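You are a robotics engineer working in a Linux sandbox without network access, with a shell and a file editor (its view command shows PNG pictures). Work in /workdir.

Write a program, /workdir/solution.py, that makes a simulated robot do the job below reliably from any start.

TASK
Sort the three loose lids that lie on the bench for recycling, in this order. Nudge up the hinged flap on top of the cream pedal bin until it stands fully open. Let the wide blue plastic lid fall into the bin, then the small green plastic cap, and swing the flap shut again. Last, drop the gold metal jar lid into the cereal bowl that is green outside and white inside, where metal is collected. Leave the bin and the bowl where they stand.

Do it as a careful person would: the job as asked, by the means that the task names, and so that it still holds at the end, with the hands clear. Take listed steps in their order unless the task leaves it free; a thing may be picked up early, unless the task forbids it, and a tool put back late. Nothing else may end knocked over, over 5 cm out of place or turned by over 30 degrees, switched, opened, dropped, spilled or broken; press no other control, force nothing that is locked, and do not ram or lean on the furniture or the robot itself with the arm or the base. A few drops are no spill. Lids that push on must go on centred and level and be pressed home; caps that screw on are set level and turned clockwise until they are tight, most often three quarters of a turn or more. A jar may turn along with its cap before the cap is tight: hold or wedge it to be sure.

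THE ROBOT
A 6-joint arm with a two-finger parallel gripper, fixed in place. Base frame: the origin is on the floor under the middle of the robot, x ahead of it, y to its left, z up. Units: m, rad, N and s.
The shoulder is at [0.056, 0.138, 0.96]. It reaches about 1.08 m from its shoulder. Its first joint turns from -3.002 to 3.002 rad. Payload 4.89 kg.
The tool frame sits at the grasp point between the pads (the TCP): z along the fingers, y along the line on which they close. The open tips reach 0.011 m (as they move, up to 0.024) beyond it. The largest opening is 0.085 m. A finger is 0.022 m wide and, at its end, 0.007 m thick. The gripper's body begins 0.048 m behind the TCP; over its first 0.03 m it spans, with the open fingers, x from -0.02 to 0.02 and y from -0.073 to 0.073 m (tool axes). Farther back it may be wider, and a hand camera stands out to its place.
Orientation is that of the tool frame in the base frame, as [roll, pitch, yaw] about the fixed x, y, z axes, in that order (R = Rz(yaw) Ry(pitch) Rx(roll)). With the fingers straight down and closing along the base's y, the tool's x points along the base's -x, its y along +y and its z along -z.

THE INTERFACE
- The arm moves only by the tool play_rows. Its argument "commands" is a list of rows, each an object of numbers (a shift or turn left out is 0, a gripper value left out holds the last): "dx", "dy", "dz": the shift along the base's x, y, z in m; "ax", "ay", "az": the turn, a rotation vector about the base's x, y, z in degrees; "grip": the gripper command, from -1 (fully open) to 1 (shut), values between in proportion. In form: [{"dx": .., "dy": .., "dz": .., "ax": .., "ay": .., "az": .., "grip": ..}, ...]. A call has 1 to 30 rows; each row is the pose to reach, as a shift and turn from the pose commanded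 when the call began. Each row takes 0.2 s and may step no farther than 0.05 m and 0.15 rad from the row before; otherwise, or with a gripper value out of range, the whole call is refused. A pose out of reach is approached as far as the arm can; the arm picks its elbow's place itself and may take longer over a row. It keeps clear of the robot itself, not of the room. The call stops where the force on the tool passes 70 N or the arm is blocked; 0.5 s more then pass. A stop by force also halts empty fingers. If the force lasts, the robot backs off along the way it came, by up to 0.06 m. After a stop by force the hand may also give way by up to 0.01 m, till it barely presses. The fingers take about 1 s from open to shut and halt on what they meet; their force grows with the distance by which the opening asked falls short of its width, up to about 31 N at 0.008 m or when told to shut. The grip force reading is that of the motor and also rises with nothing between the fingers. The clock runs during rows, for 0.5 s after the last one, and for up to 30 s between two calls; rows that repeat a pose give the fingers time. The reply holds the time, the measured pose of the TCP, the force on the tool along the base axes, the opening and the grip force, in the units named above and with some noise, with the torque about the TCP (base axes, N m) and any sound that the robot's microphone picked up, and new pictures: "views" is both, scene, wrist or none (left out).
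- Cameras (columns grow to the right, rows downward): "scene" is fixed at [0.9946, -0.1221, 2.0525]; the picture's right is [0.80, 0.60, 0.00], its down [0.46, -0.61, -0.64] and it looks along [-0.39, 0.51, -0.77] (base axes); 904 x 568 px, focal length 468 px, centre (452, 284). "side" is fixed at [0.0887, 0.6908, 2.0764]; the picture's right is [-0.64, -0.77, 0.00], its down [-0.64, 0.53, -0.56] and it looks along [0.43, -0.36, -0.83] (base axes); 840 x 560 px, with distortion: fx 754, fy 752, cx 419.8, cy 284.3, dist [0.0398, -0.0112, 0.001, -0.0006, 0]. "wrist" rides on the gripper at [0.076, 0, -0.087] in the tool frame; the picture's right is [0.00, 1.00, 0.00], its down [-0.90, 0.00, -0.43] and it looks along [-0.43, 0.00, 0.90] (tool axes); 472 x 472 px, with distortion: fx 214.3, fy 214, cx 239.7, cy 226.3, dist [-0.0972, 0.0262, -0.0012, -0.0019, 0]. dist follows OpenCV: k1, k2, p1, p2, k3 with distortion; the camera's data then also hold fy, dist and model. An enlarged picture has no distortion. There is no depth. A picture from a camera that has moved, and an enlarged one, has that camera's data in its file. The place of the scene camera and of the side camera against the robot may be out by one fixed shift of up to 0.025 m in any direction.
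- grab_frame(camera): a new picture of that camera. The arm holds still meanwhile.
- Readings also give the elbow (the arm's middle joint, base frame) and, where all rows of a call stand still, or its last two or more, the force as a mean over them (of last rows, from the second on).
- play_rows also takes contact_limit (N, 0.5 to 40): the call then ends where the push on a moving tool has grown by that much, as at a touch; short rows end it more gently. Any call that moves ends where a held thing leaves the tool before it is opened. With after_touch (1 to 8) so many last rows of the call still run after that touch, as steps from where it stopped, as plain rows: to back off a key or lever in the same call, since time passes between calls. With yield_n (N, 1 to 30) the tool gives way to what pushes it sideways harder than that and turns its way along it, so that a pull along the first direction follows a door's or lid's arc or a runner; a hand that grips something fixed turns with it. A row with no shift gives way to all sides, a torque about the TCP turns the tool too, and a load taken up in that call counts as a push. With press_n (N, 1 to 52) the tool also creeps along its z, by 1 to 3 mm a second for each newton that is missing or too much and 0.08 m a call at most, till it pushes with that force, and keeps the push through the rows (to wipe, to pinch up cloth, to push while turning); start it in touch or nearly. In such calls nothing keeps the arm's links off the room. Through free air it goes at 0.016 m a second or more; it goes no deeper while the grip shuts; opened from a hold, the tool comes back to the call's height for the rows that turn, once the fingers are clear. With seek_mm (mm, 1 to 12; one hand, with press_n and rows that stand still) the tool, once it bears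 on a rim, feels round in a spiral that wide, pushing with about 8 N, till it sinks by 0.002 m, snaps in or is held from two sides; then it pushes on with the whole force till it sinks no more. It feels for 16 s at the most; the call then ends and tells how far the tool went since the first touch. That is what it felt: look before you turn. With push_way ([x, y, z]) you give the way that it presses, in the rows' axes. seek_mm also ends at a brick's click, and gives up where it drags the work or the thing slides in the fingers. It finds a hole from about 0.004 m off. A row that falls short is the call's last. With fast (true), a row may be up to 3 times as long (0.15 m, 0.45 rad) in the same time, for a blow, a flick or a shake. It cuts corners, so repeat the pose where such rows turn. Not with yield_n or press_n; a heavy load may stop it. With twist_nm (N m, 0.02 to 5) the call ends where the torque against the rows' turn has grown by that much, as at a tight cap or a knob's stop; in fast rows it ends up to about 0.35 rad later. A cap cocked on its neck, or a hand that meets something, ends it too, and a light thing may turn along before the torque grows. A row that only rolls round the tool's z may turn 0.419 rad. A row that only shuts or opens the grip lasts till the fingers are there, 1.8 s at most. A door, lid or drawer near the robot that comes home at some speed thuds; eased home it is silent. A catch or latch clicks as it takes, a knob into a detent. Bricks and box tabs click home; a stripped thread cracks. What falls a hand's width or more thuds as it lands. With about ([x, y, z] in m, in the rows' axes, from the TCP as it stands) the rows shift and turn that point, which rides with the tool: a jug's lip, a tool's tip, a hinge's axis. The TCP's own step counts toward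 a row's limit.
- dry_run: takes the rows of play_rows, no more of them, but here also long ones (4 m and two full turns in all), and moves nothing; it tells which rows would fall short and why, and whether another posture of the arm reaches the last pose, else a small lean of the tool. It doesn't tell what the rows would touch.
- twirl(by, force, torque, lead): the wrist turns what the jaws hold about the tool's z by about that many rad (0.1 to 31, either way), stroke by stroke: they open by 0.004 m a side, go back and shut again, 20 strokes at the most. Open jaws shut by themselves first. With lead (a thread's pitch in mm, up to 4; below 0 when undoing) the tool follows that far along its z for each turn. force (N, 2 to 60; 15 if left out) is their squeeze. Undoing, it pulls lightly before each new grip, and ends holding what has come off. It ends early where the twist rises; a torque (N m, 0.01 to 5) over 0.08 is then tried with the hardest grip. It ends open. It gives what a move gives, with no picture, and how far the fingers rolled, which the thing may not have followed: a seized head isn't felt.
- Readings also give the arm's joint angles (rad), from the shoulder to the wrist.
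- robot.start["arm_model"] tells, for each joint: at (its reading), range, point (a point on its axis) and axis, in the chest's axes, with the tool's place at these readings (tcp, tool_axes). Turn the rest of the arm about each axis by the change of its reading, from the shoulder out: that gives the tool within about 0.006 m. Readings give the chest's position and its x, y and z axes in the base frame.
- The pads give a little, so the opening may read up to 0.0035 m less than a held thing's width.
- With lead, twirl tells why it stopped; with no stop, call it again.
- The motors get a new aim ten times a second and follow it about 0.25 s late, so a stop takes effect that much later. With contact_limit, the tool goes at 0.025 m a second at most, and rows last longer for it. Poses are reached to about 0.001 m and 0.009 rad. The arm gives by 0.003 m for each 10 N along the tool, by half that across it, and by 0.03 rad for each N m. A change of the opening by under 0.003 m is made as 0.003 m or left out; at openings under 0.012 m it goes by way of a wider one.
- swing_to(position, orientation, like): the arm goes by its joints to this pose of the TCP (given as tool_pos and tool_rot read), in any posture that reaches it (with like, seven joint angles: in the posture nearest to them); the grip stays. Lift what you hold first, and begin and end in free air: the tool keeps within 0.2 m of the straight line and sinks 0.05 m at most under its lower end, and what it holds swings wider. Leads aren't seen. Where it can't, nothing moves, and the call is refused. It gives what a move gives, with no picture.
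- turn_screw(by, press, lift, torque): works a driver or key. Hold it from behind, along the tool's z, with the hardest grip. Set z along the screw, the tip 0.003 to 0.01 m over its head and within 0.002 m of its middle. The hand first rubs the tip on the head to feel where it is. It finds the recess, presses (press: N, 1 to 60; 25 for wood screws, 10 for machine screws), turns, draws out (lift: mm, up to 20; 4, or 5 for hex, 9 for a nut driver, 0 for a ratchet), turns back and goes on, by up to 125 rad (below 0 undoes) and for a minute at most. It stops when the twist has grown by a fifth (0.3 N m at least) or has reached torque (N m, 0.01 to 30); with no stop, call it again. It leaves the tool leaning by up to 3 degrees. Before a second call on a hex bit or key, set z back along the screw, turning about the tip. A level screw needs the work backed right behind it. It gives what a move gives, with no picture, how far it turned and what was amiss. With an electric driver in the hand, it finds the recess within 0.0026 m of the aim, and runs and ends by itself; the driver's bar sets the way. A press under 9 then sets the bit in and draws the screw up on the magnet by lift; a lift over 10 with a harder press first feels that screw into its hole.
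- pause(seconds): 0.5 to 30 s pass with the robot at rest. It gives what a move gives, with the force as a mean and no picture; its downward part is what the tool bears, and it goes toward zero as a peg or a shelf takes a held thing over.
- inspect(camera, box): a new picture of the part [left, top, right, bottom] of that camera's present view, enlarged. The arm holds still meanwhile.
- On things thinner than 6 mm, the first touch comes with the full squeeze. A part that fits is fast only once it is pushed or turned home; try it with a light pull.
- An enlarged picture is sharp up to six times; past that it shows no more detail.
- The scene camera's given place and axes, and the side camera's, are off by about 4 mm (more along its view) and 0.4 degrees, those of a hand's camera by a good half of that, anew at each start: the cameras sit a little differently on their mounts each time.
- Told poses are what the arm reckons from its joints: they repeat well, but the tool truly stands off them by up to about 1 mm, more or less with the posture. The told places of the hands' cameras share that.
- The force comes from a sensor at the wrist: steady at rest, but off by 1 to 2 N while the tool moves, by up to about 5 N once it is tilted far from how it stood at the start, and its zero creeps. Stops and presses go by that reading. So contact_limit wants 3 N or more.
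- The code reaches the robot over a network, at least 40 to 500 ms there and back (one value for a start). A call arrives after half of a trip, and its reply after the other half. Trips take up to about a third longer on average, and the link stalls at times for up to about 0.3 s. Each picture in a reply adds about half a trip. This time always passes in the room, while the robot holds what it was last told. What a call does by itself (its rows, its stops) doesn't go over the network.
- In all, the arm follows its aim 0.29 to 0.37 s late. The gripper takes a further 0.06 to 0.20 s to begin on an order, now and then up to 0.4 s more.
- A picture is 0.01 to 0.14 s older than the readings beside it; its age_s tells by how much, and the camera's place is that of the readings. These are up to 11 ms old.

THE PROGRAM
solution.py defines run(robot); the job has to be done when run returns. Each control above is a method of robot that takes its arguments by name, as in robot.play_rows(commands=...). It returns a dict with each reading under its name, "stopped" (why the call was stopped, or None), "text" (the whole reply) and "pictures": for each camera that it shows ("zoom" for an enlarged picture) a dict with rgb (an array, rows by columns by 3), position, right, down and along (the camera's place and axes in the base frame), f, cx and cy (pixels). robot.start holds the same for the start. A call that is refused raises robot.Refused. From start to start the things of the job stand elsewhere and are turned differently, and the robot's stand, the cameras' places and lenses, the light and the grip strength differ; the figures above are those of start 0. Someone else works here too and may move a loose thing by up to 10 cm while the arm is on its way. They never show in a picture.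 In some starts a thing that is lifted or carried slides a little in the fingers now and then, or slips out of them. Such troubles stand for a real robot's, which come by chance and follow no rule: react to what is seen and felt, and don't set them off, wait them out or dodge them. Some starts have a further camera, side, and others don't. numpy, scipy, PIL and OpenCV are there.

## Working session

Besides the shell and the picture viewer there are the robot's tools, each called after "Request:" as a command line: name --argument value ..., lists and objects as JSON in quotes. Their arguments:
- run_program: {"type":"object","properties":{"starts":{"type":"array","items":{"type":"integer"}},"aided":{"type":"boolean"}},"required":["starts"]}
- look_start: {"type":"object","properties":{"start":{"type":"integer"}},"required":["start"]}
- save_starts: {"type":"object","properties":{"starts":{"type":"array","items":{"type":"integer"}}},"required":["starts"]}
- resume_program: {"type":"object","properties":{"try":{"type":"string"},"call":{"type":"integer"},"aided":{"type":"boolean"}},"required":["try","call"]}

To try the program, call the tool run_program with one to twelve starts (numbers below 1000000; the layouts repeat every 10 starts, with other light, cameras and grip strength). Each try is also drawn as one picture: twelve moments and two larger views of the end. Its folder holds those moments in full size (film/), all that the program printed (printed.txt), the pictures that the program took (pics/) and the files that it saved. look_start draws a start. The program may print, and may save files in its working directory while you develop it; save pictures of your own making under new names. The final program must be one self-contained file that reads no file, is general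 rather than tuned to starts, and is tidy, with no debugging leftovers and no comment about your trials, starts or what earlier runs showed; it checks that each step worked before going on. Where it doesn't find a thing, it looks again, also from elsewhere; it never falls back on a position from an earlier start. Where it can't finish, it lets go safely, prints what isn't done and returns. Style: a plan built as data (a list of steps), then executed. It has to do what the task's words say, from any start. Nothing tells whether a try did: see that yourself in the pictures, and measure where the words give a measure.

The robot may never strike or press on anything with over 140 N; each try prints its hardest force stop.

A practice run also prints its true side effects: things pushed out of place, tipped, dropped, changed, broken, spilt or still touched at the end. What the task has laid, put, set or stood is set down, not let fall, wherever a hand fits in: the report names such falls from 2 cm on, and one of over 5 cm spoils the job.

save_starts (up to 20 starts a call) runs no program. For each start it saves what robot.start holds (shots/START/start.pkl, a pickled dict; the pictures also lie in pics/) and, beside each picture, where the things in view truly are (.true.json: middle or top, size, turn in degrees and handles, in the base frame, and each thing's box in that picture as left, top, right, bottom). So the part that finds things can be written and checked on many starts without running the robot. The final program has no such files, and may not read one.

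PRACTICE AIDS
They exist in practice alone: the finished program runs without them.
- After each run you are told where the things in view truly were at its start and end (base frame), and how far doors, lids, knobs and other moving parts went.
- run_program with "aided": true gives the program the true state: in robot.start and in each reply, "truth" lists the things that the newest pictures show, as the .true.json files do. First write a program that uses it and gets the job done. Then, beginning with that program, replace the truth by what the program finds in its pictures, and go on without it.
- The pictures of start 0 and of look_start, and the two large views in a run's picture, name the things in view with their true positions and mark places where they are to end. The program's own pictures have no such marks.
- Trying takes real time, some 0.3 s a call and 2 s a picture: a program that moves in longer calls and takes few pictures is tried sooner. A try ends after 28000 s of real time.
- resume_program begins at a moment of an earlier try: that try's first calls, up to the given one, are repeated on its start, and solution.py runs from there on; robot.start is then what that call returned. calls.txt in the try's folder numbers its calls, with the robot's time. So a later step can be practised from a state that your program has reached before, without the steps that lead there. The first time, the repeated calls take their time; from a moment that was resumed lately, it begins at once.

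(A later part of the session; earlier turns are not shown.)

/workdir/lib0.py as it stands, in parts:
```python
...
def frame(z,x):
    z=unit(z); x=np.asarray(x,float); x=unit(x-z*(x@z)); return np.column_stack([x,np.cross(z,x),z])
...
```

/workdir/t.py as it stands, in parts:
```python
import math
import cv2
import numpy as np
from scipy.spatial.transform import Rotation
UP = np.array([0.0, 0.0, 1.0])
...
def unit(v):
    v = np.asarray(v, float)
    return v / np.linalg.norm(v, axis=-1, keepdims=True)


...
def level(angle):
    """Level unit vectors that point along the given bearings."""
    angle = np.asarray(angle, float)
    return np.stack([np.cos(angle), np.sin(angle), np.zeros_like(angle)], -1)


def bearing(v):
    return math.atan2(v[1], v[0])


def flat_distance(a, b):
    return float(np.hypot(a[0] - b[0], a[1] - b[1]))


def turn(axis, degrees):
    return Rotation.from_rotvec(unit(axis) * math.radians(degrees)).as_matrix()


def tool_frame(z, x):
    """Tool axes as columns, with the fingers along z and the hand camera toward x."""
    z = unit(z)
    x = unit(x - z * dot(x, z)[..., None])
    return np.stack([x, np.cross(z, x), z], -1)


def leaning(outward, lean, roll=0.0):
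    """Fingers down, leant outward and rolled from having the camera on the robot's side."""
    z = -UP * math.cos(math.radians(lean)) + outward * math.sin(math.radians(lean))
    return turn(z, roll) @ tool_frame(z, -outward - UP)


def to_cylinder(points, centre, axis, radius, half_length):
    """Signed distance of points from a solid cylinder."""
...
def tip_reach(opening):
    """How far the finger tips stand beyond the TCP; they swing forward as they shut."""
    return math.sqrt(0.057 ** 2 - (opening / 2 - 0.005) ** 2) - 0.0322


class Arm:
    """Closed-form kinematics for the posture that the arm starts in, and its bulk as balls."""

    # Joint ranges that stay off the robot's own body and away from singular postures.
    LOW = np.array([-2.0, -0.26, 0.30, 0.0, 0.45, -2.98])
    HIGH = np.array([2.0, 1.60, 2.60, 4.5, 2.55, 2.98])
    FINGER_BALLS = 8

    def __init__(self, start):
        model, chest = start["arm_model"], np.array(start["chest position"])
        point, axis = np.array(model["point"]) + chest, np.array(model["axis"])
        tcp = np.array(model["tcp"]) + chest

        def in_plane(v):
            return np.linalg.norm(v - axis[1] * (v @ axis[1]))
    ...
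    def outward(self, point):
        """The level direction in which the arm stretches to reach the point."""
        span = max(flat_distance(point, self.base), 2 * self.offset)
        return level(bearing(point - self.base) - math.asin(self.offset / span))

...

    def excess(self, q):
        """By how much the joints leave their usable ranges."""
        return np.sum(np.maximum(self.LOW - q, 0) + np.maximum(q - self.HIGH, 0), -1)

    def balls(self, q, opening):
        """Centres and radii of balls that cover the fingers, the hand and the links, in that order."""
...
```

View /workdir/v/a.png

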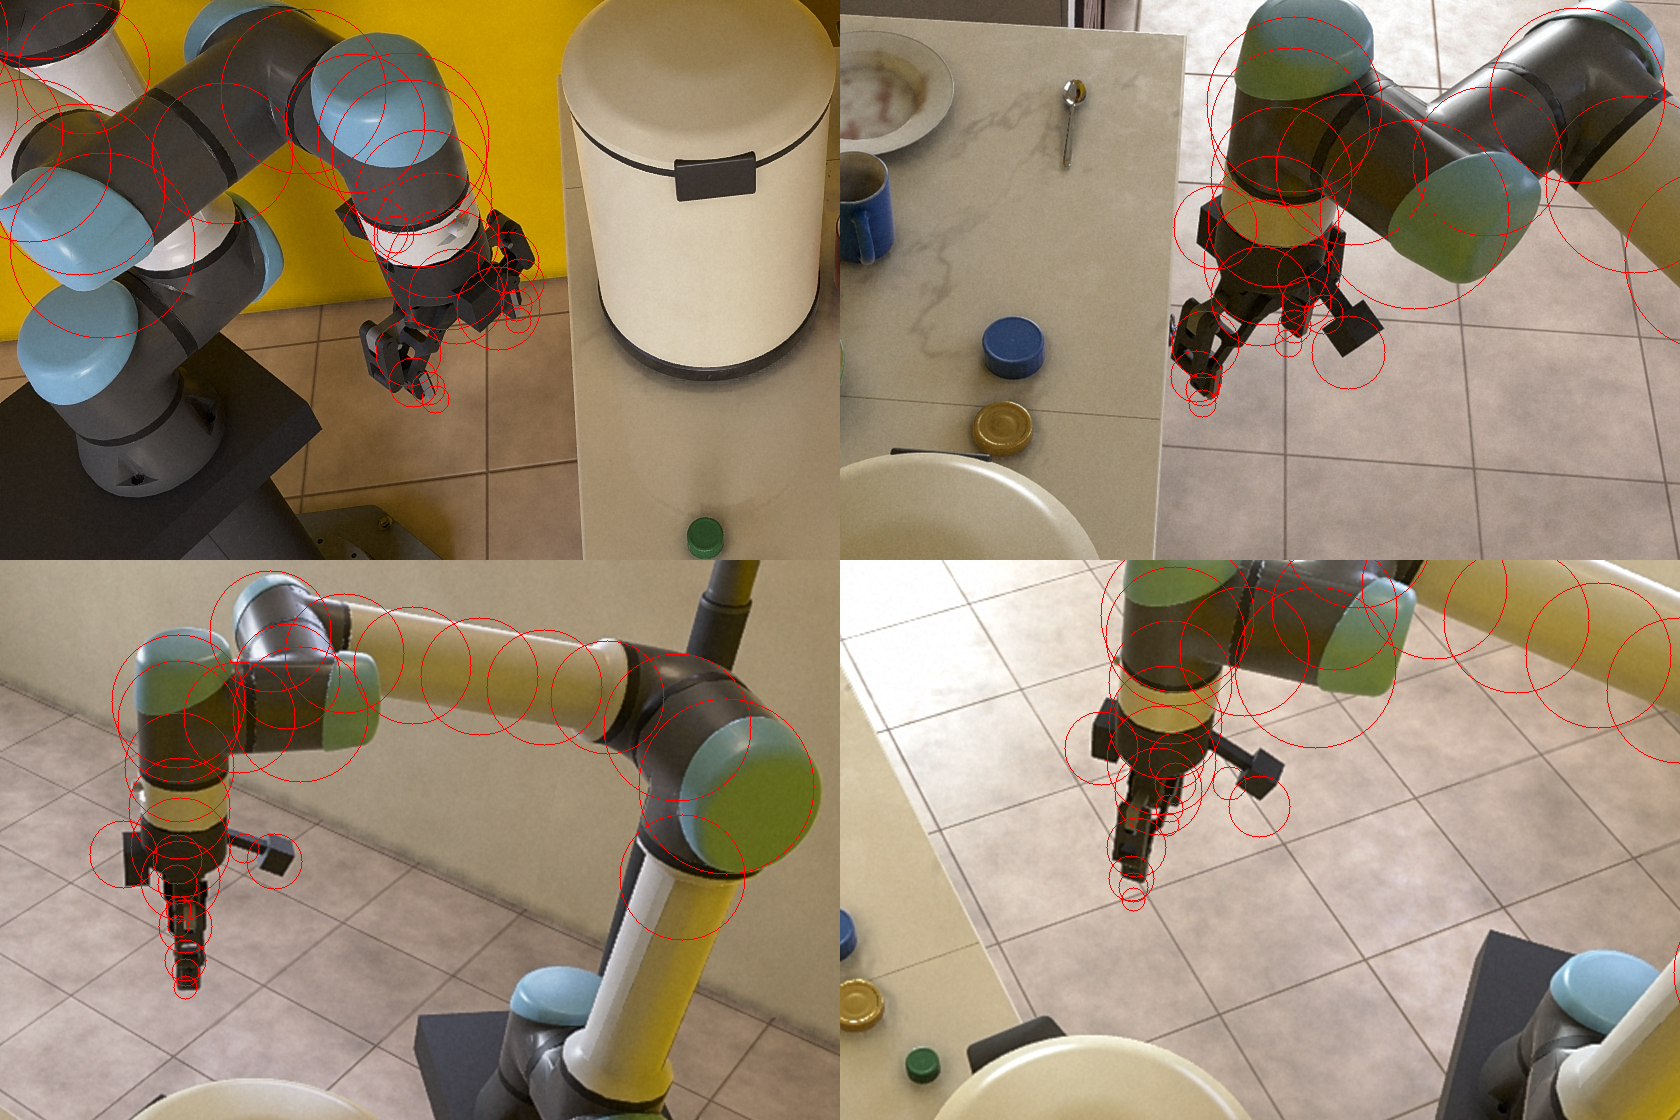

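```bash
cd /workdir; cat > src/00_head.py <<'E'
import math
from collections import namedtuple

import cv2
import numpy as np
from scipy.optimize import minimize
from scipy.spatial.transform import Rotation

UP = np.array([0.0, 0.0, 1.0])
FULL_OPENING = 0.085
HAND_CAMERA = np.array([0.076, 0.0, -0.087])

# Shapes of the things, in m and degrees; heights count from the bench top.
BIN_RADIUS, BIN_HEIGHT = 0.125, 0.345
HINGE_BACK, HINGE_HEIGHT, FLAP_OPEN = 0.126, 0.349, 94.0
TAB_REACH, TAB_HALF_WIDTH, TAB_HEIGHT = 0.144, 0.038, 0.351
BOWL_RADIUS, BOWL_HEIGHT = 0.075, 0.068
BOWL_WALL = ((0.073, 0.066), (0.069, 0.052), (0.063, 0.038), (0.054, 0.025), (0.042, 0.013))  # (radius, height)

Lid = namedtuple("Lid", "name colour diameter height")
BLUE_LID = Lid("blue lid", "blue", 0.066, 0.026)
GREEN_CAP = Lid("green cap", "green", 0.037, 0.018)
GOLD_LID = Lid("gold lid", "gold", 0.061, 0.014)
LIDS = (BLUE_LID, GREEN_CAP, GOLD_LID)


class Trouble(Exception):
    """A step did not go as planned; it may be tried again."""


E
cat > src/20_room.py <<'E'
# ---------------------------------------------------------------- the room and ways through it

class Bin(namedtuple("Bin", "x y z yaw")):
    """The pedal bin: the middle of its foot, and the bearing of its tab."""

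    @property
    def foot(self):
        return np.array(self[:3])

    @property
    def front(self):
        return level(self.yaw)

    @property
    def axis(self):
        return np.cross(self.front, UP)

    def on_flap(self, front, side, height, angle=0.0):
        """Where a point of the shut flap gets to when the flap is opened by angle."""
        hinge = self.foot - self.front * HINGE_BACK + UP * HINGE_HEIGHT
        shut = np.multiply.outer(front, self.front) + np.multiply.outer(side, self.axis) + np.multiply.outer(height, UP)
        return hinge + (self.foot + shut - hinge) @ turn(self.axis, angle).T


class Room:
    """What is known about where things stand, and how far the arm is from them."""

    CLUTTER_HEIGHT = 0.11

    def __init__(self):
        self.bench = None
        self.bin = None
        self.flap = 0.0
        self.bowl = None
        self.lids = {}

    def to_bin(self, points, flap=None):
        b, angle = self.bin, self.flap if flap is None else flap
        normal = turn(b.axis, angle) @ UP
        return np.minimum.reduce([
            to_cylinder(points, b.foot + UP * BIN_HEIGHT / 2, UP, BIN_RADIUS, BIN_HEIGHT / 2),
            to_cylinder(points, b.on_flap(0, 0, 0.354, angle), normal, BIN_RADIUS, 0.009),
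            to_cylinder(points, b.on_flap(0, 0, 0.370, angle), normal, 0.105, 0.012),
            to_cylinder(points, b.on_flap(0.13, 0, TAB_HEIGHT, angle), b.axis, 0.014, TAB_HALF_WIDTH),
            to_cylinder(points, b.foot + b.front * 0.13 + UP * 0.025, UP, 0.06, 0.025)])

    def to_bowl(self, points):
        offset = points - self.bowl
        radial = np.hypot(offset[..., 0], offset[..., 1])
        return np.minimum.reduce([np.hypot(radial - r, offset[..., 2] - h) for r, h in BOWL_WALL]) - 0.003

    def gaps(self, centres, radii, floor, flap=None):
        """Each ball's distance from the bin, the bowl and a level that lies floor above the bench."""
        distance = centres[..., 2] - self.bench - floor
        if self.bin is not None:
            distance = np.minimum(distance, self.to_bin(centres, flap))
        if self.bowl is not None:
            distance = np.minimum(distance, self.to_bowl(centres))
        return distance - radii


class Planner:
    """Finds joint paths that keep the arm clear of the room."""

    WANTED_GAP, LEAST_GAP = 0.04, 0.012
    EFFORT = np.array([1.0, 1.0, 0.7, 0.4, 0.4, 0.15])

    def __init__(self, arm, room):
        self.arm, self.room = arm, room
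        self.random = np.random.default_rng(0)

    def gap(self, q, opening, floor=Room.CLUTTER_HEIGHT, load=0.0):
        """The arm's least distance from the room; load is the radius of what it holds."""
        centres, radii = self.arm.balls(q, opening)
        gap = self.room.gaps(centres, radii, floor).min(-1)
        if load:
            held = centres[..., :2, :].mean(-2)
            gap = np.minimum(gap, self.room.gaps(held, load, floor - load))
        return gap

    def usable(self, pose, opening, least=0.025, floor=Room.CLUTTER_HEIGHT, load=0.0):
        q = self.arm.joints(*pose)
        return self.arm.excess(q) == 0 and self.gap(q, opening, floor, load) >= least

    @staticmethod
    def curve(points, count):
        """Samples of the Bezier curves with the given control points."""
        order = points.shape[-2] - 1
        t = np.linspace(0, 1, count)[:, None]
        weights = np.hstack([math.comb(order, i) * t ** i * (1 - t) ** (order - i) for i in range(order + 1)])
        return weights @ points

    def route(self, start, goal, opening, load=0.0):
        """A smooth joint path. With a load it keeps over the line between its ends, and so over the bench."""
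        ends = np.array([start, goal])
        end_gap = self.gap(ends, opening, load=load).min()
        a, b = self.arm.pose(ends)[0][:, :2]

        def cost(points):
            q = self.curve(points, 32)
            shortfall = np.maximum(self.WANTED_GAP - self.gap(q, opening, load=load), 0)
            steps = np.linalg.norm(np.diff(q, axis=-2) * self.EFFORT, axis=-1)
            total = np.sqrt(31 * (steps ** 2).sum(-1)) + 900 * (shortfall ** 2).sum(-1) + 30 * self.arm.excess(q).sum(-1)
            if load:
                over = self.arm.pose(q)[0][..., :2] - a
                share = np.clip(over @ (b - a) / max((b - a) @ (b - a), 1e-6), 0, 1)
                total += 40 * ((over - share[..., None] * (b - a)) ** 2).sum((-1, -2))
            return total

        def acceptable(points):
            q = self.curve(points, 160)
            return (self.gap(q, opening, load=load).min() >= min(self.LEAST_GAP, end_gap - 0.002)
                    and self.arm.excess(q).max() <= self.arm.excess(ends).max() + 0.01)

        straight = np.linspace(start, goal, 5)
        if self.gap(self.curve(straight, 60), opening, load=load).min() >= min(self.WANTED_GAP, end_gap - 0.002) and not load:
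            return self.curve(straight, 160)
        for raised in (0.0, 0.6, 1.0):
            best = straight.copy()
            best[1:4, 1:4] += raised * (np.array([-0.2, 1.2, 2.6]) - best[1:4, 1:4])
            for spread in np.geomspace(0.5, 0.03, 16):
                tries = np.repeat(best[None], 60, 0)
                tries[1:, 1:4] += self.random.normal(0, spread, (59, 3, 6))
                ranked = tries[np.argsort(cost(tries))]
                finalists = np.array([ranked[0], ranked[:3].mean(0), ranked[:8].mean(0)])
                best = finalists[np.argmin(cost(finalists))]
            if acceptable(best):
                return self.curve(best, 160)
        raise Trouble("no clear way for the arm")


E
cat > src/30_hand.py <<'E'
# ---------------------------------------------------------------- moving the robot

class Hand:
    """The robot's controls, in terms of poses in the base frame."""

    def __init__(self, robot, planner):
        self.robot, self.planner, self.arm = robot, planner, planner.arm
        self.load = None
        self.note(robot.start)

    def note(self, reply):
        self.reply = reply
        self.pos = np.array(reply["tool_pos"], float)
        self.rot = Rotation.from_euler("xyz", reply["tool_rot"]).as_matrix()
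        self.opening = float(np.clip(reply["width"], 0, FULL_OPENING))
        self.force = np.array(reply.get("mean force", reply["force"]), float)

    @property
    def joints(self):
        return self.arm.joints(self.pos, self.rot)

    def row(self, pos, rot):
        values = [*(pos - self.pos), *Rotation.from_matrix(rot @ self.rot.T).as_rotvec(degrees=True)]
        return dict(zip(("dx", "dy", "dz", "ax", "ay", "az"), map(float, values)))

    def follow(self, poses, step=0.035, **guard):
        """Goes through the poses at up to step a row. Tells whether the last one was reached without a stop."""
        places = np.array([self.pos] + [pos for pos, _ in poses])
        turns = Rotation.from_matrix([self.rot] + [rot for _, rot in poses])
        lengths = np.maximum(np.linalg.norm(np.diff(places, axis=0), axis=1) / step,
                             (turns[1:] * turns[:-1].inv()).magnitude() / min(0.13, 5 * step))
        marks = np.concatenate([[0], np.cumsum(lengths + 1e-6)])
        times = np.linspace(0, marks[-1], math.ceil(marks[-1]) + 1)[1:]
        rots = Slerp(marks, turns)(times).as_matrix()
        stops = np.column_stack([np.interp(times, marks, places[:, i]) for i in range(3)])
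        for part in np.array_split(np.arange(len(times)), math.ceil(len(times) / 23)):
            self.note(self.robot.play_rows(commands=[self.row(stops[i], rots[i]) for i in part], **guard))
            DEBUG(self)
            if self.reply["stopped"] or np.linalg.norm(self.pos - stops[part[-1]]) > 0.012:
                return False
        return True

    def move(self, poses, step=0.035, **guard):
        if not self.follow(poses, step, **guard):
            raise Trouble("the arm stopped short: %s" % (self.reply["stopped"] or "out of reach"))

    def travel(self, pose, step=0.035):
        """Goes to the pose by a planned way."""
        load = self.load.diameter / 2 if self.load else 0.0
        path = self.planner.route(self.joints, self.arm.joints(*pose), self.opening, load)
        self.move(list(zip(*self.arm.pose(path[1:]))), step)

    def set_opening(self, opening):
        grip = float(np.clip(1 - 2 * opening / FULL_OPENING, -1, 1))
        self.note(self.robot.play_rows(commands=[{"grip": grip}]))
        DEBUG(self)

    def felt(self):
        """The force on the tool at rest."""
        self.note(self.robot.pause(seconds=0.6))
        return self.force


E
sed -i 's/import Rotation$/import Rotation, Slerp/' src/00_head.py
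cat > src/50_moves.py <<'E'
# ---------------------------------------------------------------- choosing poses

class Fork(namedtuple("Fork", "bin side camera slant_shut slant_open roll_shut roll_open")):
    """The half-open fingers lying loosely above and below the flap's tab.

    They come in from one side of the tab, slanted toward the hinge, and roll along with the flap.
    """

    OPENING = 0.034
    LAG = 3.1  # degrees by which the flap trails the middle of the fork that lifts it

    def pose(self, angle, back=0.0):
        b, share = self.bin, np.clip(angle / FLAP_OPEN, 0, 1)
        slant = math.radians(self.slant_shut + share * (self.slant_open - self.slant_shut))
        roll = self.roll_shut + share * (self.roll_open - self.roll_shut)
        z = b.axis * self.side * math.cos(slant) - b.front * math.sin(slant)
        x = (b.front * math.cos(slant) + b.axis * self.side * math.sin(slant)) * self.camera
        rot = turn(b.axis, angle + roll) @ tool_frame(z, x)
        tips = b.on_flap(BIN_RADIUS + 0.006 + 0.011 * math.cos(slant), -0.012 * self.side * math.cos(slant), TAB_HEIGHT, angle)
        return tips - rot[:, 2] * (tip_reach(self.OPENING) + back), rot

    def arc(self, start, end):
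        return [self.pose(angle) for angle in np.linspace(start, end, 2 + int(abs(end - start) / 2))]


def choose_fork(planner, bin_):
    """The way of holding the fork that the arm can keep up most easily over the flap's whole swing."""
    arm, best, best_cost = planner.arm, None, np.inf
    slants = [(0, 0), (20, 0), (20, 20), (40, 0), (40, 20), (65, 0), (65, 20)]
    rolls = [(0, 0), (0, -10), (0, -20), (10, -30)]
    for choice in itertools.product((1, -1), (1, -1), slants, rolls):
        fork = Fork(bin_, *choice[:2], *choice[2], *choice[3])
        stages = [(0, FORK_BACK), *((angle, 0) for angle in np.linspace(0, FLAP_OPEN + 6, 9)), (FLAP_OPEN, FORK_BACK)]
        places, rots = map(np.array, zip(*(fork.pose(*stage) for stage in stages)))
        q = arm.joints(places, rots)
        if arm.excess(q).max() > 0 or np.abs(np.diff(q, axis=0)).max() > 1.0:
            continue
        centres, radii = arm.balls(q, Fork.OPENING)
        gap = min(planner.room.gaps(c, radii, Room.CLUTTER_HEIGHT, min(angle, FLAP_OPEN))[Arm.FINGER_BALLS:].min()
                  for c, (angle, _) in zip(centres, stages))
        cost = (sum(choice[2]) + np.abs(choice[3]).sum()) / 60 + np.abs(q[:, 4] - np.pi / 2).max() + 80 * max(0.015 - gap, 0)
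        if gap > 0.003 and cost < best_cost:
            best, best_cost = fork, cost
    if best is None:
        raise Trouble("the arm cannot follow the flap's tab")
    return best


FORK_BACK = 0.085
E
sed -i 's/^import math$/import itertools\nimport math/' src/00_head.py
cat src/00_head.py src/10_geometry.py src/20_room.py src/50_moves.py > t.py; cat >> t.py <<'E'
import pickle,time
st=pickle.load(open('shots/0/start.pkl','rb')); arm=Arm(st); room=Room(); room.bench=.9; pl=Planner(arm,room)
for x,y in ((.481,.481),(.674,.131),(.622,-.269),(.516,.516),(.62,0),(.8,0)):
    s=''
    t=time.time()
    for rel in range(-180,180,15):
        room.bin=Bin(x,y,.9,math.atan2(y,x)+math.radians(rel))
        try: f=choose_fork(pl,room.bin); s+=f' {rel}:{f.camera:+d},{f.slant_shut},{f.slant_open},{f.roll_open}'
        except Trouble: s+=f' {rel}:--'
    print(x,y,s,(time.time()-t)/24)
E
python3 t.py
```

```text
0.481 0.481  -180:-- -165:-- -150:-- -135:-- -120:-- -105:+1,20,0,-20 -90:+1,0,0,-20 -75:-- -60:-- -45:-- -30:-- -15:-- 0:-- 15:-- 30:-- 45:-- 60:-- 75:-- 90:-1,20,20,0 105:+1,20,20,0 120:+1,40,20,-20 135:-- 150:-- 165:-- 0.26607054471969604
0.674 0.131  -180:-- -165:-- -150:-- -135:-- -120:-- -105:-- -90:-- -75:-- -60:-- -45:-- -30:-- -15:-- 0:-- 15:-- 30:-- 45:-- 60:-- 75:-- 90:+1,20,20,0 105:+1,20,20,0 120:-- 135:-- 150:-- 165:-- 0.26808737715085346
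0.622 -0.269  -180:-- -165:-- -150:-- -135:-- -120:-- -105:-- -90:-- -75:-- -60:-- -45:-- -30:-- -15:-- 0:-- 15:-- 30:-- 45:-- 60:-- 75:-- 90:+1,0,0,-20 105:+1,20,20,0 120:-- 135:-- 150:-- 165:-- 0.26071884234746295
0.516 0.516  -180:-- -165:-- -150:-- -135:-- -120:+1,0,0,-20 -105:+1,0,0,-20 -90:+1,0,0,-20 -75:+1,0,0,-20 -60:-- -45:-- -30:-- -15:-- 0:-- 15:-- 30:-- 45:-- 60:-- 75:-- 90:+1,0,0,-20 105:+1,0,0,-20 120:+1,20,20,-10 135:-- 150:-- 165:-- 0.2915555238723755
0.62 0  -180:-- -165:-- -150:-- -135:-- -120:-- -105:-- -90:-- -75:-- -60:-- -45:-- -30:-- -15:-- 0:-- 15:-- 30:-- 45:-- 60:-- 75:-- 90:-- 105:-- 120:-- 135:-- 150:-- 165:-- 0.28229573369026184
0.8 0  -180:-- -165:-- -150:-- -135:-- -120:+1,0,0,-20 -105:+1,0,0,-20 -90:+1,0,0,-20 -75:+1,0,0,-20 -60:-- -45:-- -30:-- -15:-- 0:-- 15:-- 30:-- 45:-- 60:-- 75:+1,0,0,-20 90:+1,0,0,-20 105:+1,0,0,-20 120:+1,20,20,-20 135:-- 150:-- 165:-- 0.2992863655090332
```

```bash
cd /workdir; python3 - <<'E'
s=open('src/10_geometry.py').read()
s=s.replace("""    LOW = np.array([-2.0, -0.26, 0.30, 0.0, 0.45, -2.98])
    HIGH = np.array([2.0, 1.60, 2.60, 4.5, 2.55, 2.98])
""","""    LOW = np.array([-1.6, -0.72, 0.30, 0.0, 0.30, -2.98])
    HIGH = np.array([1.5, 1.60, 2.65, 4.6, 2.58, 2.98])
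    # Turned to the left, the elbow cannot lean far back, for the robot's mast: (first joints, least second joints).
    MAST = ((0.3, 0.5, 0.65, 0.9, 1.5), (-0.72, -0.42, -0.30, -0.24, -0.19))
""")
s=s.replace("""        return np.sum(np.maximum(self.LOW - q, 0) + np.maximum(q - self.HIGH, 0), -1)
""","""        at_mast = np.maximum(np.interp(q[..., 0], *self.MAST) - q[..., 1], 0)
        return at_mast + np.sum(np.maximum(self.LOW - q, 0) + np.maximum(q - self.HIGH, 0), -1)
""")
open('src/10_geometry.py','w').write(s)
s=open('src/50_moves.py').read()
s=s.replace("slants = [(0, 0), (20, 0), (20, 20), (40, 0), (40, 20), (65, 0), (65, 20)]","slants = list(itertools.product((0, 20, 40, 65), (0, 20, 40)))")
s=s.replace("rolls = [(0, 0), (0, -10), (0, -20), (10, -30)]","rolls = [(0, 0), (0, -12), (0, -22)]")
open('src/50_moves.py','w').write(s)
E
cat src/00_head.py src/10_geometry.py src/20_room.py src/50_moves.py > t.py; cat >> t.py <<'E'
import pickle,time
st=pickle.load(open('shots/0/start.pkl','rb')); arm=Arm(st); room=Room(); room.bench=.9; pl=Planner(arm,room)
for x,y in ((.481,.481),(.674,.131),(.622,-.269),(.405,.532),(.62,0),(.8,0)):
    s=''
    t=time.time()
    for rel in range(-180,180,15):
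        room.bin=Bin(x,y,.9,math.atan2(y,x)+math.radians(rel))
        try: f=choose_fork(pl,room.bin); s+=f' {rel}:{f.camera:+d},{f.slant_shut},{f.slant_open},{f.roll_open}'
        except Trouble: s+=f' {rel}:--'
    print(x,y,s,(time.time()-t)/24)
np.set_printoptions(precision=2,suppress=True)
for rel in (60,-60,180,0):
    b=Bin(.674,.131,.9,.192+math.radians(rel))
    for side in (1,-1):
        f=Fork(b,side,1,0 if rel!=180 else 65,20,0,-22)
        print(rel,side); print(np.array([arm.joints(*f.pose(*s)) for s in ((0,.085),(0,0),(45,0),(100,0),(94,.085))]))
E
python3 t.py
```

```text
0.481 0.481  -180:-- -165:-- -150:-- -135:-- -120:+1,0,20,0 -105:+1,0,0,-22 -90:+1,0,0,-22 -75:-- -60:-- -45:-- -30:-- -15:-- 0:-- 15:-- 30:-- 45:-- 60:-- 75:+1,0,0,-22 90:+1,0,20,-12 105:+1,0,20,0 120:+1,0,20,0 135:+1,20,20,-12 150:-- 165:-- 0.46010151505470276
0.674 0.131  -180:-- -165:-- -150:-- -135:+1,0,20,-22 -120:+1,0,20,0 -105:+1,0,0,-22 -90:+1,0,0,-22 -75:+1,0,0,-22 -60:-- -45:-- -30:-- -15:-- 0:-- 15:-- 30:-- 45:-- 60:-- 75:+1,0,0,-22 90:+1,0,20,0 105:+1,0,20,0 120:+1,20,20,0 135:+1,40,20,-22 150:-- 165:-- 0.4666992425918579
0.622 -0.269  -180:-- -165:-- -150:-- -135:+1,0,20,-12 -120:+1,0,20,0 -105:+1,0,0,-22 -90:+1,0,0,-22 -75:-- -60:-- -45:-- -30:-- -15:-- 0:-- 15:-- 30:-- 45:-- 60:-- 75:+1,0,0,-22 90:+1,0,20,0 105:+1,0,20,0 120:+1,20,20,0 135:+1,40,20,-22 150:-- 165:-- 0.4135928551355998
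0.405 0.532  -180:-- -165:-- -150:-- -135:-- -120:+1,0,20,0 -105:+1,0,0,-22 -90:+1,0,0,-22 -75:-- -60:-- -45:-- -30:-- -15:-- 0:-- 15:-- 30:-- 45:-- 60:-- 75:+1,0,0,-22 90:+1,0,20,-12 105:+1,0,20,0 120:+1,0,20,0 135:+1,20,20,-12 150:-- 165:-- 0.409554918607076
0.62 0  -180:-- -165:-- -150:-- -135:+1,0,20,-22 -120:+1,0,20,0 -105:+1,0,0,-22 -90:+1,0,0,-22 -75:+1,40,40,0 -60:-- -45:-- -30:-- -15:-- 0:-- 15:-- 30:-- 45:-- 60:-- 75:+1,0,20,-12 90:+1,0,20,0 105:+1,0,20,0 120:+1,40,20,0 135:+1,65,20,-22 150:-- 165:-- 0.4044914245605469
0.8 0  -180:-- -165:-- -150:-- -135:-- -120:+1,0,0,-22 -105:+1,0,0,-22 -90:+1,0,0,-22 -75:+1,0,0,-22 -60:-- -45:-- -30:-- -15:-- 0:-- 15:-- 30:-- 45:-- 60:-- 75:+1,0,0,-22 90:+1,0,0,-22 105:+1,0,20,0 120:+1,0,20,-22 135:-- 150:-- 165:-- 0.4085846443970998
60 1
[[ 0.61  0.35  1.78  3.7   2.51  1.57]
 [ 0.48  0.43  1.66  3.66  2.38  1.57]
 [ 0.41  0.17  1.43  3.03  2.44  2.28]
 [-0.21 -0.25  1.47  2.44  1.76  2.99]
 [ 0.02 -0.31  1.43  2.32  2.    2.97]]
60 -1
[[ 0.01  1.2   0.   -0.37  1.23  1.57]
 [ 0.04  1.17  0.   -0.4   1.19  1.57]
 [ 0.    0.98  0.   -0.5   1.38  0.99]
 [-0.29  0.81  0.   -0.42  1.6   0.21]
 [-0.24  0.85  0.   -0.39  1.59  0.33]]
-60 1
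[[ 0.13  1.2   0.   -0.37  2.16 -1.57]
 [ 0.08  1.17  0.   -0.4   2.21 -1.57]
 [ 0.11  0.98  0.   -0.49  2.03 -1.02]
 [ 0.37  0.81  0.   -0.4   1.82 -0.31]
 [ 0.35  0.85  0.   -0.38  1.81 -0.42]]
-60 -1
[[-0.74  0.32  1.82  3.71  0.12 -1.57]
 [-0.57  0.4   1.7   3.68  0.29 -1.57]
 [-0.53  0.07  1.52  2.69  0.21 -2.63]
 [-0.18 -0.29  1.47  2.19  0.68  2.9 ]
 [-0.52 -0.38  1.35  1.54  0.4   2.51]]
180 1
[[-1.13 -0.52  2.03 -0.06  0.19 -1.57]
 [-0.72 -0.2   2.38  3.76  0.22  1.57]
 [-0.53 -0.03  1.15  0.98  0.4   0.31]
 [-0.28  0.81  0.   -0.02  0.52  0.45]
 [-0.39  0.78  0.   -0.15  0.57  0.23]]
180 -1
[[ 0.36 -0.31  2.46  3.72  2.17 -1.57]
 [ 0.17 -0.17  2.36  3.76  1.99 -1.57]
 [ 0.37 -0.    1.36  2.19  2.53 -1.39]
 [ 0.36  0.82  0.    0.56  2.79 -1.07]
 [ 0.47  0.79  0.    0.33  2.77 -0.75]]
0 1
[[ 0.49  1.14  0.   -0.43  2.85 -1.57]
 [ 0.39  1.12  0.   -0.45  2.95 -1.57]
 [ 0.39  0.89  0.   -0.4   2.79 -1.24]
 [ 0.47  0.57  0.   -0.2   2.66 -0.96]
 [ 0.57  0.64  0.   -0.31  2.55 -0.88]]
0 -1
[[-0.39  1.13  0.   -0.44  0.59  1.57]
 [-0.31  1.12  0.   -0.45  0.5   1.57]
 [-0.33  0.89  0.   -0.53  0.66  1.1 ]
 [-0.55  0.57  0.   -0.54  0.87  0.53]
 [-0.59  0.63  0.   -0.52  0.94  0.59]]
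```

```bash
cd /workdir; python3 - <<'E'
s=open('src/10_geometry.py').read()
s=s.replace("""    return Rotation.from_rotvec(unit(axis) * math.radians(degrees)).as_matrix()""","""    return Rotation.from_rotvec(np.multiply.outer(degrees, unit(axis)), degrees=True).as_matrix()""")
open('src/10_geometry.py','w').write(s)
E
cat > src/50_moves.py <<'E'
# ---------------------------------------------------------------- the fingers at the flap's tab

class Fork(namedtuple("Fork", "bin side slant_shut slant_open dip_shut dip_open roll_open")):
    """The half-open fingers lying loosely above and below the flap's tab, with the hand camera outermost.

    They come in along the hinge from one side and turn with the flap. To spare the wrist they may be slanted
    toward the hinge, dipped against the flap's plane and rolled less than the flap, by degrees that change
    evenly from shut to open. All but the bin may be arrays, which stand for several forks at once.
    """

    OPENING = 0.034
    BACK = 0.085  # drawn back this far, the fingers are clear of the flap
    LAG = 3.1  # degrees by which the flap trails the middle of the fork that lifts it

    def pose(self, angle, back=0.0):
        b, share = self.bin, np.clip(angle / FLAP_OPEN, 0, 1)
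        slant = self.slant_shut + share * (self.slant_open - self.slant_shut)
        dip = self.dip_shut + share * (self.dip_open - self.dip_shut)
        roll = share * self.roll_open
        square = tool_frame(np.multiply.outer(self.side, b.axis), b.front)
        rot = turn(b.axis, angle + roll) @ turn(b.front, self.side * dip) @ turn(UP, -self.side * slant) @ square
        sideways = np.cos(np.radians(slant))
        front = BIN_RADIUS + 0.006 + 0.011 * sideways - 0.003 * share - 0.02 * np.abs(np.sin(np.radians(roll)))
        tips = b.on_flap(front, -0.012 * self.side * sideways, TAB_HEIGHT, angle)
        return tips - rot[..., 2] * (tip_reach(self.OPENING) + back), rot

    def arc(self, start, end):
        return [self.pose(angle) for angle in np.linspace(start, end, 2 + int(abs(end - start) / 2))]


def choose_fork(arm, room):
    """The fork that the arm can keep up most easily over the flap's whole swing."""
    options = np.array(list(itertools.product(
        (1, -1), (0, 15, 30, 50, 70), (-10, 0, 15, 30, 45), (-15, 0, 15), (-15, 0, 15), (0, -12, -24))), float)
    forks = Fork(room.bin, *options.T)
    stages = [(0, Fork.BACK), *((angle, 0) for angle in np.linspace(-2, FLAP_OPEN + 7, 9)), (FLAP_OPEN, Fork.BACK)]
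    q = np.stack([arm.joints(*forks.pose(*stage)) for stage in stages], 1)
    smooth = np.abs(np.diff(q, axis=1)).max((1, 2)) < 0.7
    reachable = smooth & (arm.excess(q, spare=0.04).max(1) == 0)
    cost = np.abs(options) @ [0, 0.02, 0.01, 0.04, 0.03, 0.015] + np.abs(q[..., 4] - np.pi / 2).max(1)
    for i in sorted(np.flatnonzero(reachable), key=lambda i: cost[i]):
        centres, radii = arm.balls(q[i], Fork.OPENING)
        gaps = [room.gaps(c, radii, Room.CLUTTER_HEIGHT, np.clip(angle, 0, FLAP_OPEN)) for c, (angle, _) in zip(centres, stages)]
        if np.min(np.array(gaps)[:, Arm.FINGER_BALLS:]) > 0.006:
            return Fork(room.bin, *options[i])
    raise Trouble("the arm cannot follow the flap's tab")


E
python3 - <<'E'
s=open('/workdir/src/10_geometry.py').read()
s=s.replace('''    def excess(self, q):
        """By how much the joints leave their usable ranges."""
        at_mast = np.maximum(np.interp(q[..., 0], *self.MAST) - q[..., 1], 0)
        return at_mast + np.sum(np.maximum(self.LOW - q, 0) + np.maximum(q - self.HIGH, 0), -1)
''','''    def excess(self, q, spare=0.0):
        """By how much the joints leave their usable ranges, narrowed by spare."""
        at_mast = np.maximum(np.interp(q[..., 0], *self.MAST) + spare - q[..., 1], 0)
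        return at_mast + np.sum(np.maximum(self.LOW + spare - q, 0) + np.maximum(q + spare - self.HIGH, 0), -1)
''').replace("0.30, -2.98","0.25, -3.0").replace("2.58, 2.98","2.62, 3.0")
open('/workdir/src/10_geometry.py','w').write(s)
E
cat src/00_head.py src/10_geometry.py src/20_room.py src/50_moves.py > t.py; cat >> t.py <<'E'
import pickle,time
st=pickle.load(open('shots/0/start.pkl','rb')); arm=Arm(st); room=Room(); room.bench=.9; pl=Planner(arm,room)
for x,y in ((.481,.481),(.674,.131),(.622,-.269),(.405,.532),(.62,0),(.8,0)):
    s=''
    t=time.time()
    for rel in range(-180,180,15):
        room.bin=Bin(x,y,.9,math.atan2(y,x)+math.radians(rel))
        try: f=choose_fork(arm,room); s+=f' {rel}:'+','.join('%d'%v for v in f[2:])
        except Trouble: pass
    print(x,y,s,(time.time()-t)/24)
E
python3 t.py
```

```text
0.481 0.481  -135:0,15,0,-15,-12 -120:0,30,0,0,-12 -105:0,15,0,0,-12 -90:0,30,0,0,-24 -75:0,0,0,-15,-24 -60:0,0,15,0,-24 75:0,0,0,0,-24 90:0,30,0,0,0 105:0,30,0,0,0 120:0,15,0,0,0 135:30,15,0,-15,0 150:50,30,0,-15,-24 0.022130648295084637
0.674 0.131  -135:0,15,0,-15,-12 -120:0,30,0,0,0 -105:0,0,0,0,-24 -90:0,0,0,0,-24 -75:0,0,0,0,-24 -60:30,15,15,0,0 -45:15,45,15,0,0 75:0,0,0,0,-24 90:0,30,0,0,0 105:0,30,0,0,0 120:15,30,0,0,-12 135:30,15,0,-15,0 150:70,30,0,-15,-24 0.02440202236175537
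0.622 -0.269  -150:15,15,0,-15,-24 -135:0,30,0,0,-24 -120:0,30,0,0,0 -105:0,0,0,0,-24 -90:0,0,0,0,-24 -75:0,0,15,0,-24 -60:30,15,15,0,0 -45:15,45,15,15,0 60:0,0,15,0,-24 75:0,0,0,0,-24 90:0,45,0,0,0 105:0,30,0,0,0 120:15,30,0,0,-12 135:30,15,0,-15,0 0.020377586285273235
0.405 0.532  -135:50,30,0,-15,-24 -120:0,30,0,0,-12 -105:0,15,0,0,-12 -90:0,30,0,0,-24 -75:0,0,0,-15,-24 75:0,0,0,0,-24 90:0,30,0,0,0 105:0,30,0,0,0 120:0,15,0,0,0 0.021798511346181233
0.62 0  -150:30,30,0,-15,-12 -135:0,30,0,0,-12 -120:0,30,0,0,0 -105:0,0,0,0,-24 -90:0,0,0,0,-24 -75:0,0,15,0,-24 -60:30,45,15,0,0 -45:15,45,15,15,0 75:0,30,0,0,0 90:0,45,0,0,0 105:0,30,0,0,0 120:30,30,0,0,0 135:70,30,0,0,-24 0.023707995812098186
0.8 0  -120:0,15,0,0,-12 -105:0,30,0,0,-12 -90:0,0,0,0,-24 -75:0,0,0,0,-24 -60:0,0,-15,0,-24 60:0,0,15,0,-24 75:0,0,0,0,-24 90:0,15,0,0,-12 105:0,30,0,0,-12 120:0,15,0,0,0 135:15,15,0,-15,-24 0.019878268241882324
```

```bash
cd /workdir; python3 - <<'E'
s=open('src/50_moves.py').read()
s=s.replace("BACK = 0.085","BACK = 0.065").replace("(1, -1), (0, 15, 30, 50, 70)","(1, -1), (-10, 0, 15, 30, 50, 70)")
s=s.replace("""        sideways = np.cos(np.radians(slant))
        front = BIN_RADIUS + 0.006 + 0.011 * sideways - 0.003 * share - 0.02 * np.abs(np.sin(np.radians(roll)))
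""","""        sideways = np.cos(np.radians(slant))
        off_the_wall = 0.006 + 0.011 * sideways - 0.0004 * np.minimum(slant, 0)
        front = BIN_RADIUS + off_the_wall - 0.003 * share - 0.02 * np.abs(np.sin(np.radians(roll)))
""")
s=s.replace("+ np.abs(q[..., 4] - np.pi / 2).max(1)","+ np.abs(q[..., 4] - np.pi / 2).max(1) + (options[:, 1] < 0)")
open('src/50_moves.py','w').write(s)
E
cat src/00_head.py src/10_geometry.py src/20_room.py src/50_moves.py > t.py; cat >> t.py <<'E'
import pickle,time
st=pickle.load(open('shots/0/start.pkl','rb')); arm=Arm(st); room=Room(); room.bench=.9; pl=Planner(arm,room)
for x,y in ((.481,.481),(.674,.131),(.622,-.269),(.405,.532),(.62,0),(.8,0)):
    s=''
    for rel in (-130,-120,-60,-50,45,50,55,60,65,70,80):
        room.bin=Bin(x,y,.9,math.atan2(y,x)+math.radians(rel))
        try: f=choose_fork(arm,room); s+=f' {rel}:'+','.join('%d'%v for v in f[2:])
        except Trouble: pass
    print(x,y,s)
E
python3 t.py
cat > aided_job.py <<'E'
import pickle
def DEBUG(h):
    r=h.reply; extra=[l for l in r['text'].split('\n') if l.split(':')[0] not in ('time_s','tool_pos','tool_rot','force','torque','width','grasp_force','joint angles','elbow','chest position','chest axes','mean force',"joints allow a turn about the tool's z of")]
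    print('  t',r['time_s'],r['tool_pos'],'F',r['force'],'w',r['width'],r['grasp_force'],r['stopped'] or '',extra or '')
class Job:
    def __init__(s,robot):
        s.robot=robot; s.arm=Arm(robot.start); s.room=Room(); s.pl=Planner(s.arm,s.room); s.hand=Hand(robot,s.pl); s.room.bench=.9; s.n=0
        s.truth(robot.start)
    def truth(s,rep):
        for t in rep['truth']:
            if t['name']=='pedal bin lid':
                piv=np.array(t['pivot']); u=np.cross(UP,t['axis']); u=unit(u); c=piv+u*.126; s.room.bin=Bin(c[0],c[1],.9,bearing(u))
                print('   flap',t['now'])
            if t['name']=='cereal bowl': s.room.bowl=np.array(t['centre'][:2]+[.9])
            if t['name']=='lid':
                d=max(t['size']); lid=min(LIDS,key=lambda l:abs(l.diameter-d)); old=s.room.lids.get(lid); s.room.lids[lid]=np.array(t['centre'])
                if old is not None and np.linalg.norm(old-t['centre'])>.002: print('   MOVED',lid.name,old,t['centre'],t['tilt'])
    def snap(s,tag,cam='wrist'):
        rep=s.robot.grab_frame(camera=cam); s.n+=1
        pickle.dump(dict(pic=rep['pictures'][cam],truth=rep['truth'],p=s.hand.pos,R=s.hand.rot,w=s.hand.opening,bin=tuple(s.room.bin)),open(f'snap_{s.n:02d}_{tag}_{cam}.pkl','wb')); s.truth(rep)
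    def first(s,poses,**kw):
        for p in poses:
            if s.pl.usable(p,s.hand.opening,**kw): return p
        raise Trouble('no pose')
    def look(s,target,options,**kw):
        out=s.arm.outward(target)
        def gen():
            for lean,dist,roll in options:
                R=leaning(out,lean,roll); yield target-R@(HAND_CAMERA+[0,0,dist]),R
        s.hand.travel(s.first(gen(),**kw))
    def look_bin(s):
        b=s.room.bin; out=unit(b.foot*[1,1,0]); s.hand.travel(s.first((b.foot-out*d+UP*h,leaning(s.arm.outward(b.foot),l)) for l,d,h in ((30,.17,.53),(30,.14,.52),(30,.21,.53),(40,.17,.53),(20,.14,.5))))
    def open(s):
        h=s.hand; s.look_bin(); s.snap('binA'); b=s.room.bin
        s.look(b.on_flap(.12,0,TAB_HEIGHT),[(l,d,0) for d in (.25,.22) for l in (35,45,55)]); s.snap('binB')
        f=choose_fork(s.arm,s.room); print(f); h.set_opening(f.OPENING); h.travel(f.pose(0,f.BACK)); s.snap('fork')
        h.move([f.pose(0)],step=.005,contact_limit=5); f0=h.felt()
        h.move(f.arc(0,10),step=.008); print('lift force',h.felt()-f0)
        h.move(f.arc(10,85),step=.016); h.move(f.arc(85,93),step=.007); f0=h.felt(); a=93
        while a<101:
            a+=.5; h.move([f.pose(a)]); F=(f0-h.felt())@(turn(b.axis,a)@UP); print('   push',a,round(F,2),[t['now'] for t in h.reply['truth'] if 'bin lid' in t['name']])
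            if F>.7: break
        s.room.flap=94; s.stop=a-f.LAG
        h.move([f.pose(s.stop)],step=.007); h.move([f.pose(s.stop,f.BACK)],step=.012); s.snap('opened'); s.f=f
        s.snap('opened','scene')
    def shut(s):
        h=s.hand; f=s.f; h.set_opening(f.OPENING); h.travel(f.pose(s.stop,f.BACK)); h.move([f.pose(s.stop)],step=.005,contact_limit=5)
        h.move(f.arc(s.stop,65),step=.008); h.move(f.arc(65,9),step=.016); h.move(f.arc(9,0),step=.003); s.room.flap=0; h.move([f.pose(0,f.BACK)],step=.012)
        s.snap('shut')
    def pick(s,lid):
        h=s.hand; h.set_opening(FULL_OPENING)
        for i in range(3):
            c=s.room.lids[lid]; out=s.arm.outward(c)
            p,R=s.first((np.array([c[0],c[1],.9+.15]),leaning(out,l,r)) for l in (0,15,30) for r in (0,30,-30,60,-60))
            h.travel((p,R)); s.snap('hover_'+lid.colour)
            if flat_distance(c,s.room.lids[lid])>.01: continue
            h.move([(p-UP*.08,R)],step=.025); s.snap('low_'+lid.colour)
            if flat_distance(c,s.room.lids[lid])<.003: break
            h.move([(p,R)])
        c=s.room.lids[lid]; g=np.array([c[0],c[1],c[2]-lid.height/2+.003+tip_reach(lid.diameter)])
        h.move([(g+UP*.025,R)],step=.02); h.move([(g,R)],step=.005,contact_limit=6)
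        h.set_opening(lid.diameter-.014); h.load=lid; s.snap('held_'+lid.colour)
        h.move([(p,R)],step=.02)
    def carry(s,lid,fn):
        for i in range(4):
            try:
                s.pick(lid); fn(lid); return
            except Trouble as e:
                print('TROUBLE',e); s.hand.load=None; s.hand.felt(); s.snap('lost'); s.snap('lost','scene'); s.snap('lost','side')
                if s.hand.pos[2]<1.05: s.hand.move([(np.array([*s.hand.pos[:2],1.05]),s.hand.rot)])
                if s.room.lids[lid][2]<.8 or flat_distance(s.room.lids[lid],s.room.bin)<.12: return
    def to_bin(s,lid):
        h=s.hand; b=s.room.bin; c=b.foot+b.front*.02; out=s.arm.outward(c)
        h.travel(s.first(((c+UP*(BIN_HEIGHT+z),leaning(out,l)) for z in (.06,.08,.1) for l in (40,30,50)),load=.033),step=.03)
        s.snap('overbin_'+lid.colour); h.set_opening(FULL_OPENING); h.load=None; h.felt(); DEBUG(h); s.snap('dropped_'+lid.colour)
        s.look(c+UP*.2,[(l,d,0) for l in (5,10,15,20,25) for d in (.33,.3,.28)]); s.snap('inbin_'+lid.colour)
    def to_bowl(s,lid):
        h=s.hand; s.look(s.room.bowl+UP*.05,[(l,d,0) for l in (15,25,35,45) for d in (.27,.3)],load=.03); s.snap('bowl_held')
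        c=s.room.bowl; out=s.arm.outward(c)
        for l,z in itertools.product((0,10,20,30,40),(.04,.05,.06,.07)):
            R=leaning(out,l)
            if s.pl.usable((c+UP*.18,R),h.opening,load=.03) and s.pl.usable((c+UP*z,R),.072,least=.005,floor=0): break
        print('bowl',l,z)
        h.travel((c+UP*.18,R),step=.025); h.move([(c+UP*(z+.03),R)],step=.02); h.move([(c+UP*z,R)],step=.005,contact_limit=5); h.set_opening(.072); h.load=None; s.snap('released')
        h.move([(c+UP*.18,R)],step=.02); s.look(s.room.bowl+UP*.05,[(l,d,0) for l in (15,25,35,45) for d in (.27,.3)]); s.snap('bowl_done')
def run(robot):
    j=Job(robot); j.open(); j.look_bin(); j.snap('binAopen')
    j.carry(BLUE_LID,j.to_bin); j.carry(GREEN_CAP,j.to_bin); j.shut(); j.look_bin(); j.snap('binAshut')
    j.look(j.room.bowl+UP*.05,[(l,d,0) for l in (15,25,35,45) for d in (.27,.3)]); j.snap('bowl')
    j.carry(GOLD_LID,j.to_bowl)
E
cat src/00_head.py src/10_geometry.py src/20_room.py src/30_hand.py src/50_moves.py aided_job.py > solution.py
```

```text
0.481 0.481  -130:0,15,0,0,-24 -120:0,30,0,0,-12 -60:0,0,15,0,-24 -50:30,15,15,0,0 65:0,0,15,0,-24 70:0,0,15,0,-24 80:0,0,0,0,-24
0.674 0.131  -130:0,15,0,0,-12 -120:0,30,0,0,0 -60:0,0,15,0,-24 65:0,0,15,0,-24 70:0,0,0,0,-24 80:0,15,0,0,-24
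0.622 -0.269  -130:0,15,0,0,0 -120:0,30,0,0,0 -60:0,-10,15,0,-24 -50:15,30,15,0,0 60:0,0,15,0,-24 65:0,0,15,0,-24 70:0,0,0,0,-24 80:0,15,0,0,-12
0.405 0.532  -130:0,15,0,0,-24 -120:0,30,0,0,-12 -60:0,-10,15,0,-24 -50:30,15,15,0,0 70:0,0,15,0,-24 80:0,0,0,0,-24
0.62 0  -130:0,30,0,0,0 -120:0,30,0,0,0 -60:30,30,15,0,0 -50:15,45,15,0,0 65:0,0,15,0,-24 70:0,0,0,0,-24 80:0,30,0,0,0
0.8 0  -130:0,15,0,-15,-12 -120:0,15,0,0,-12 -60:0,0,0,0,-24 -50:0,-10,15,0,-24 60:0,0,15,0,-24 65:0,0,15,0,-24 70:0,0,0,0,-24 80:0,0,0,0,-24
```

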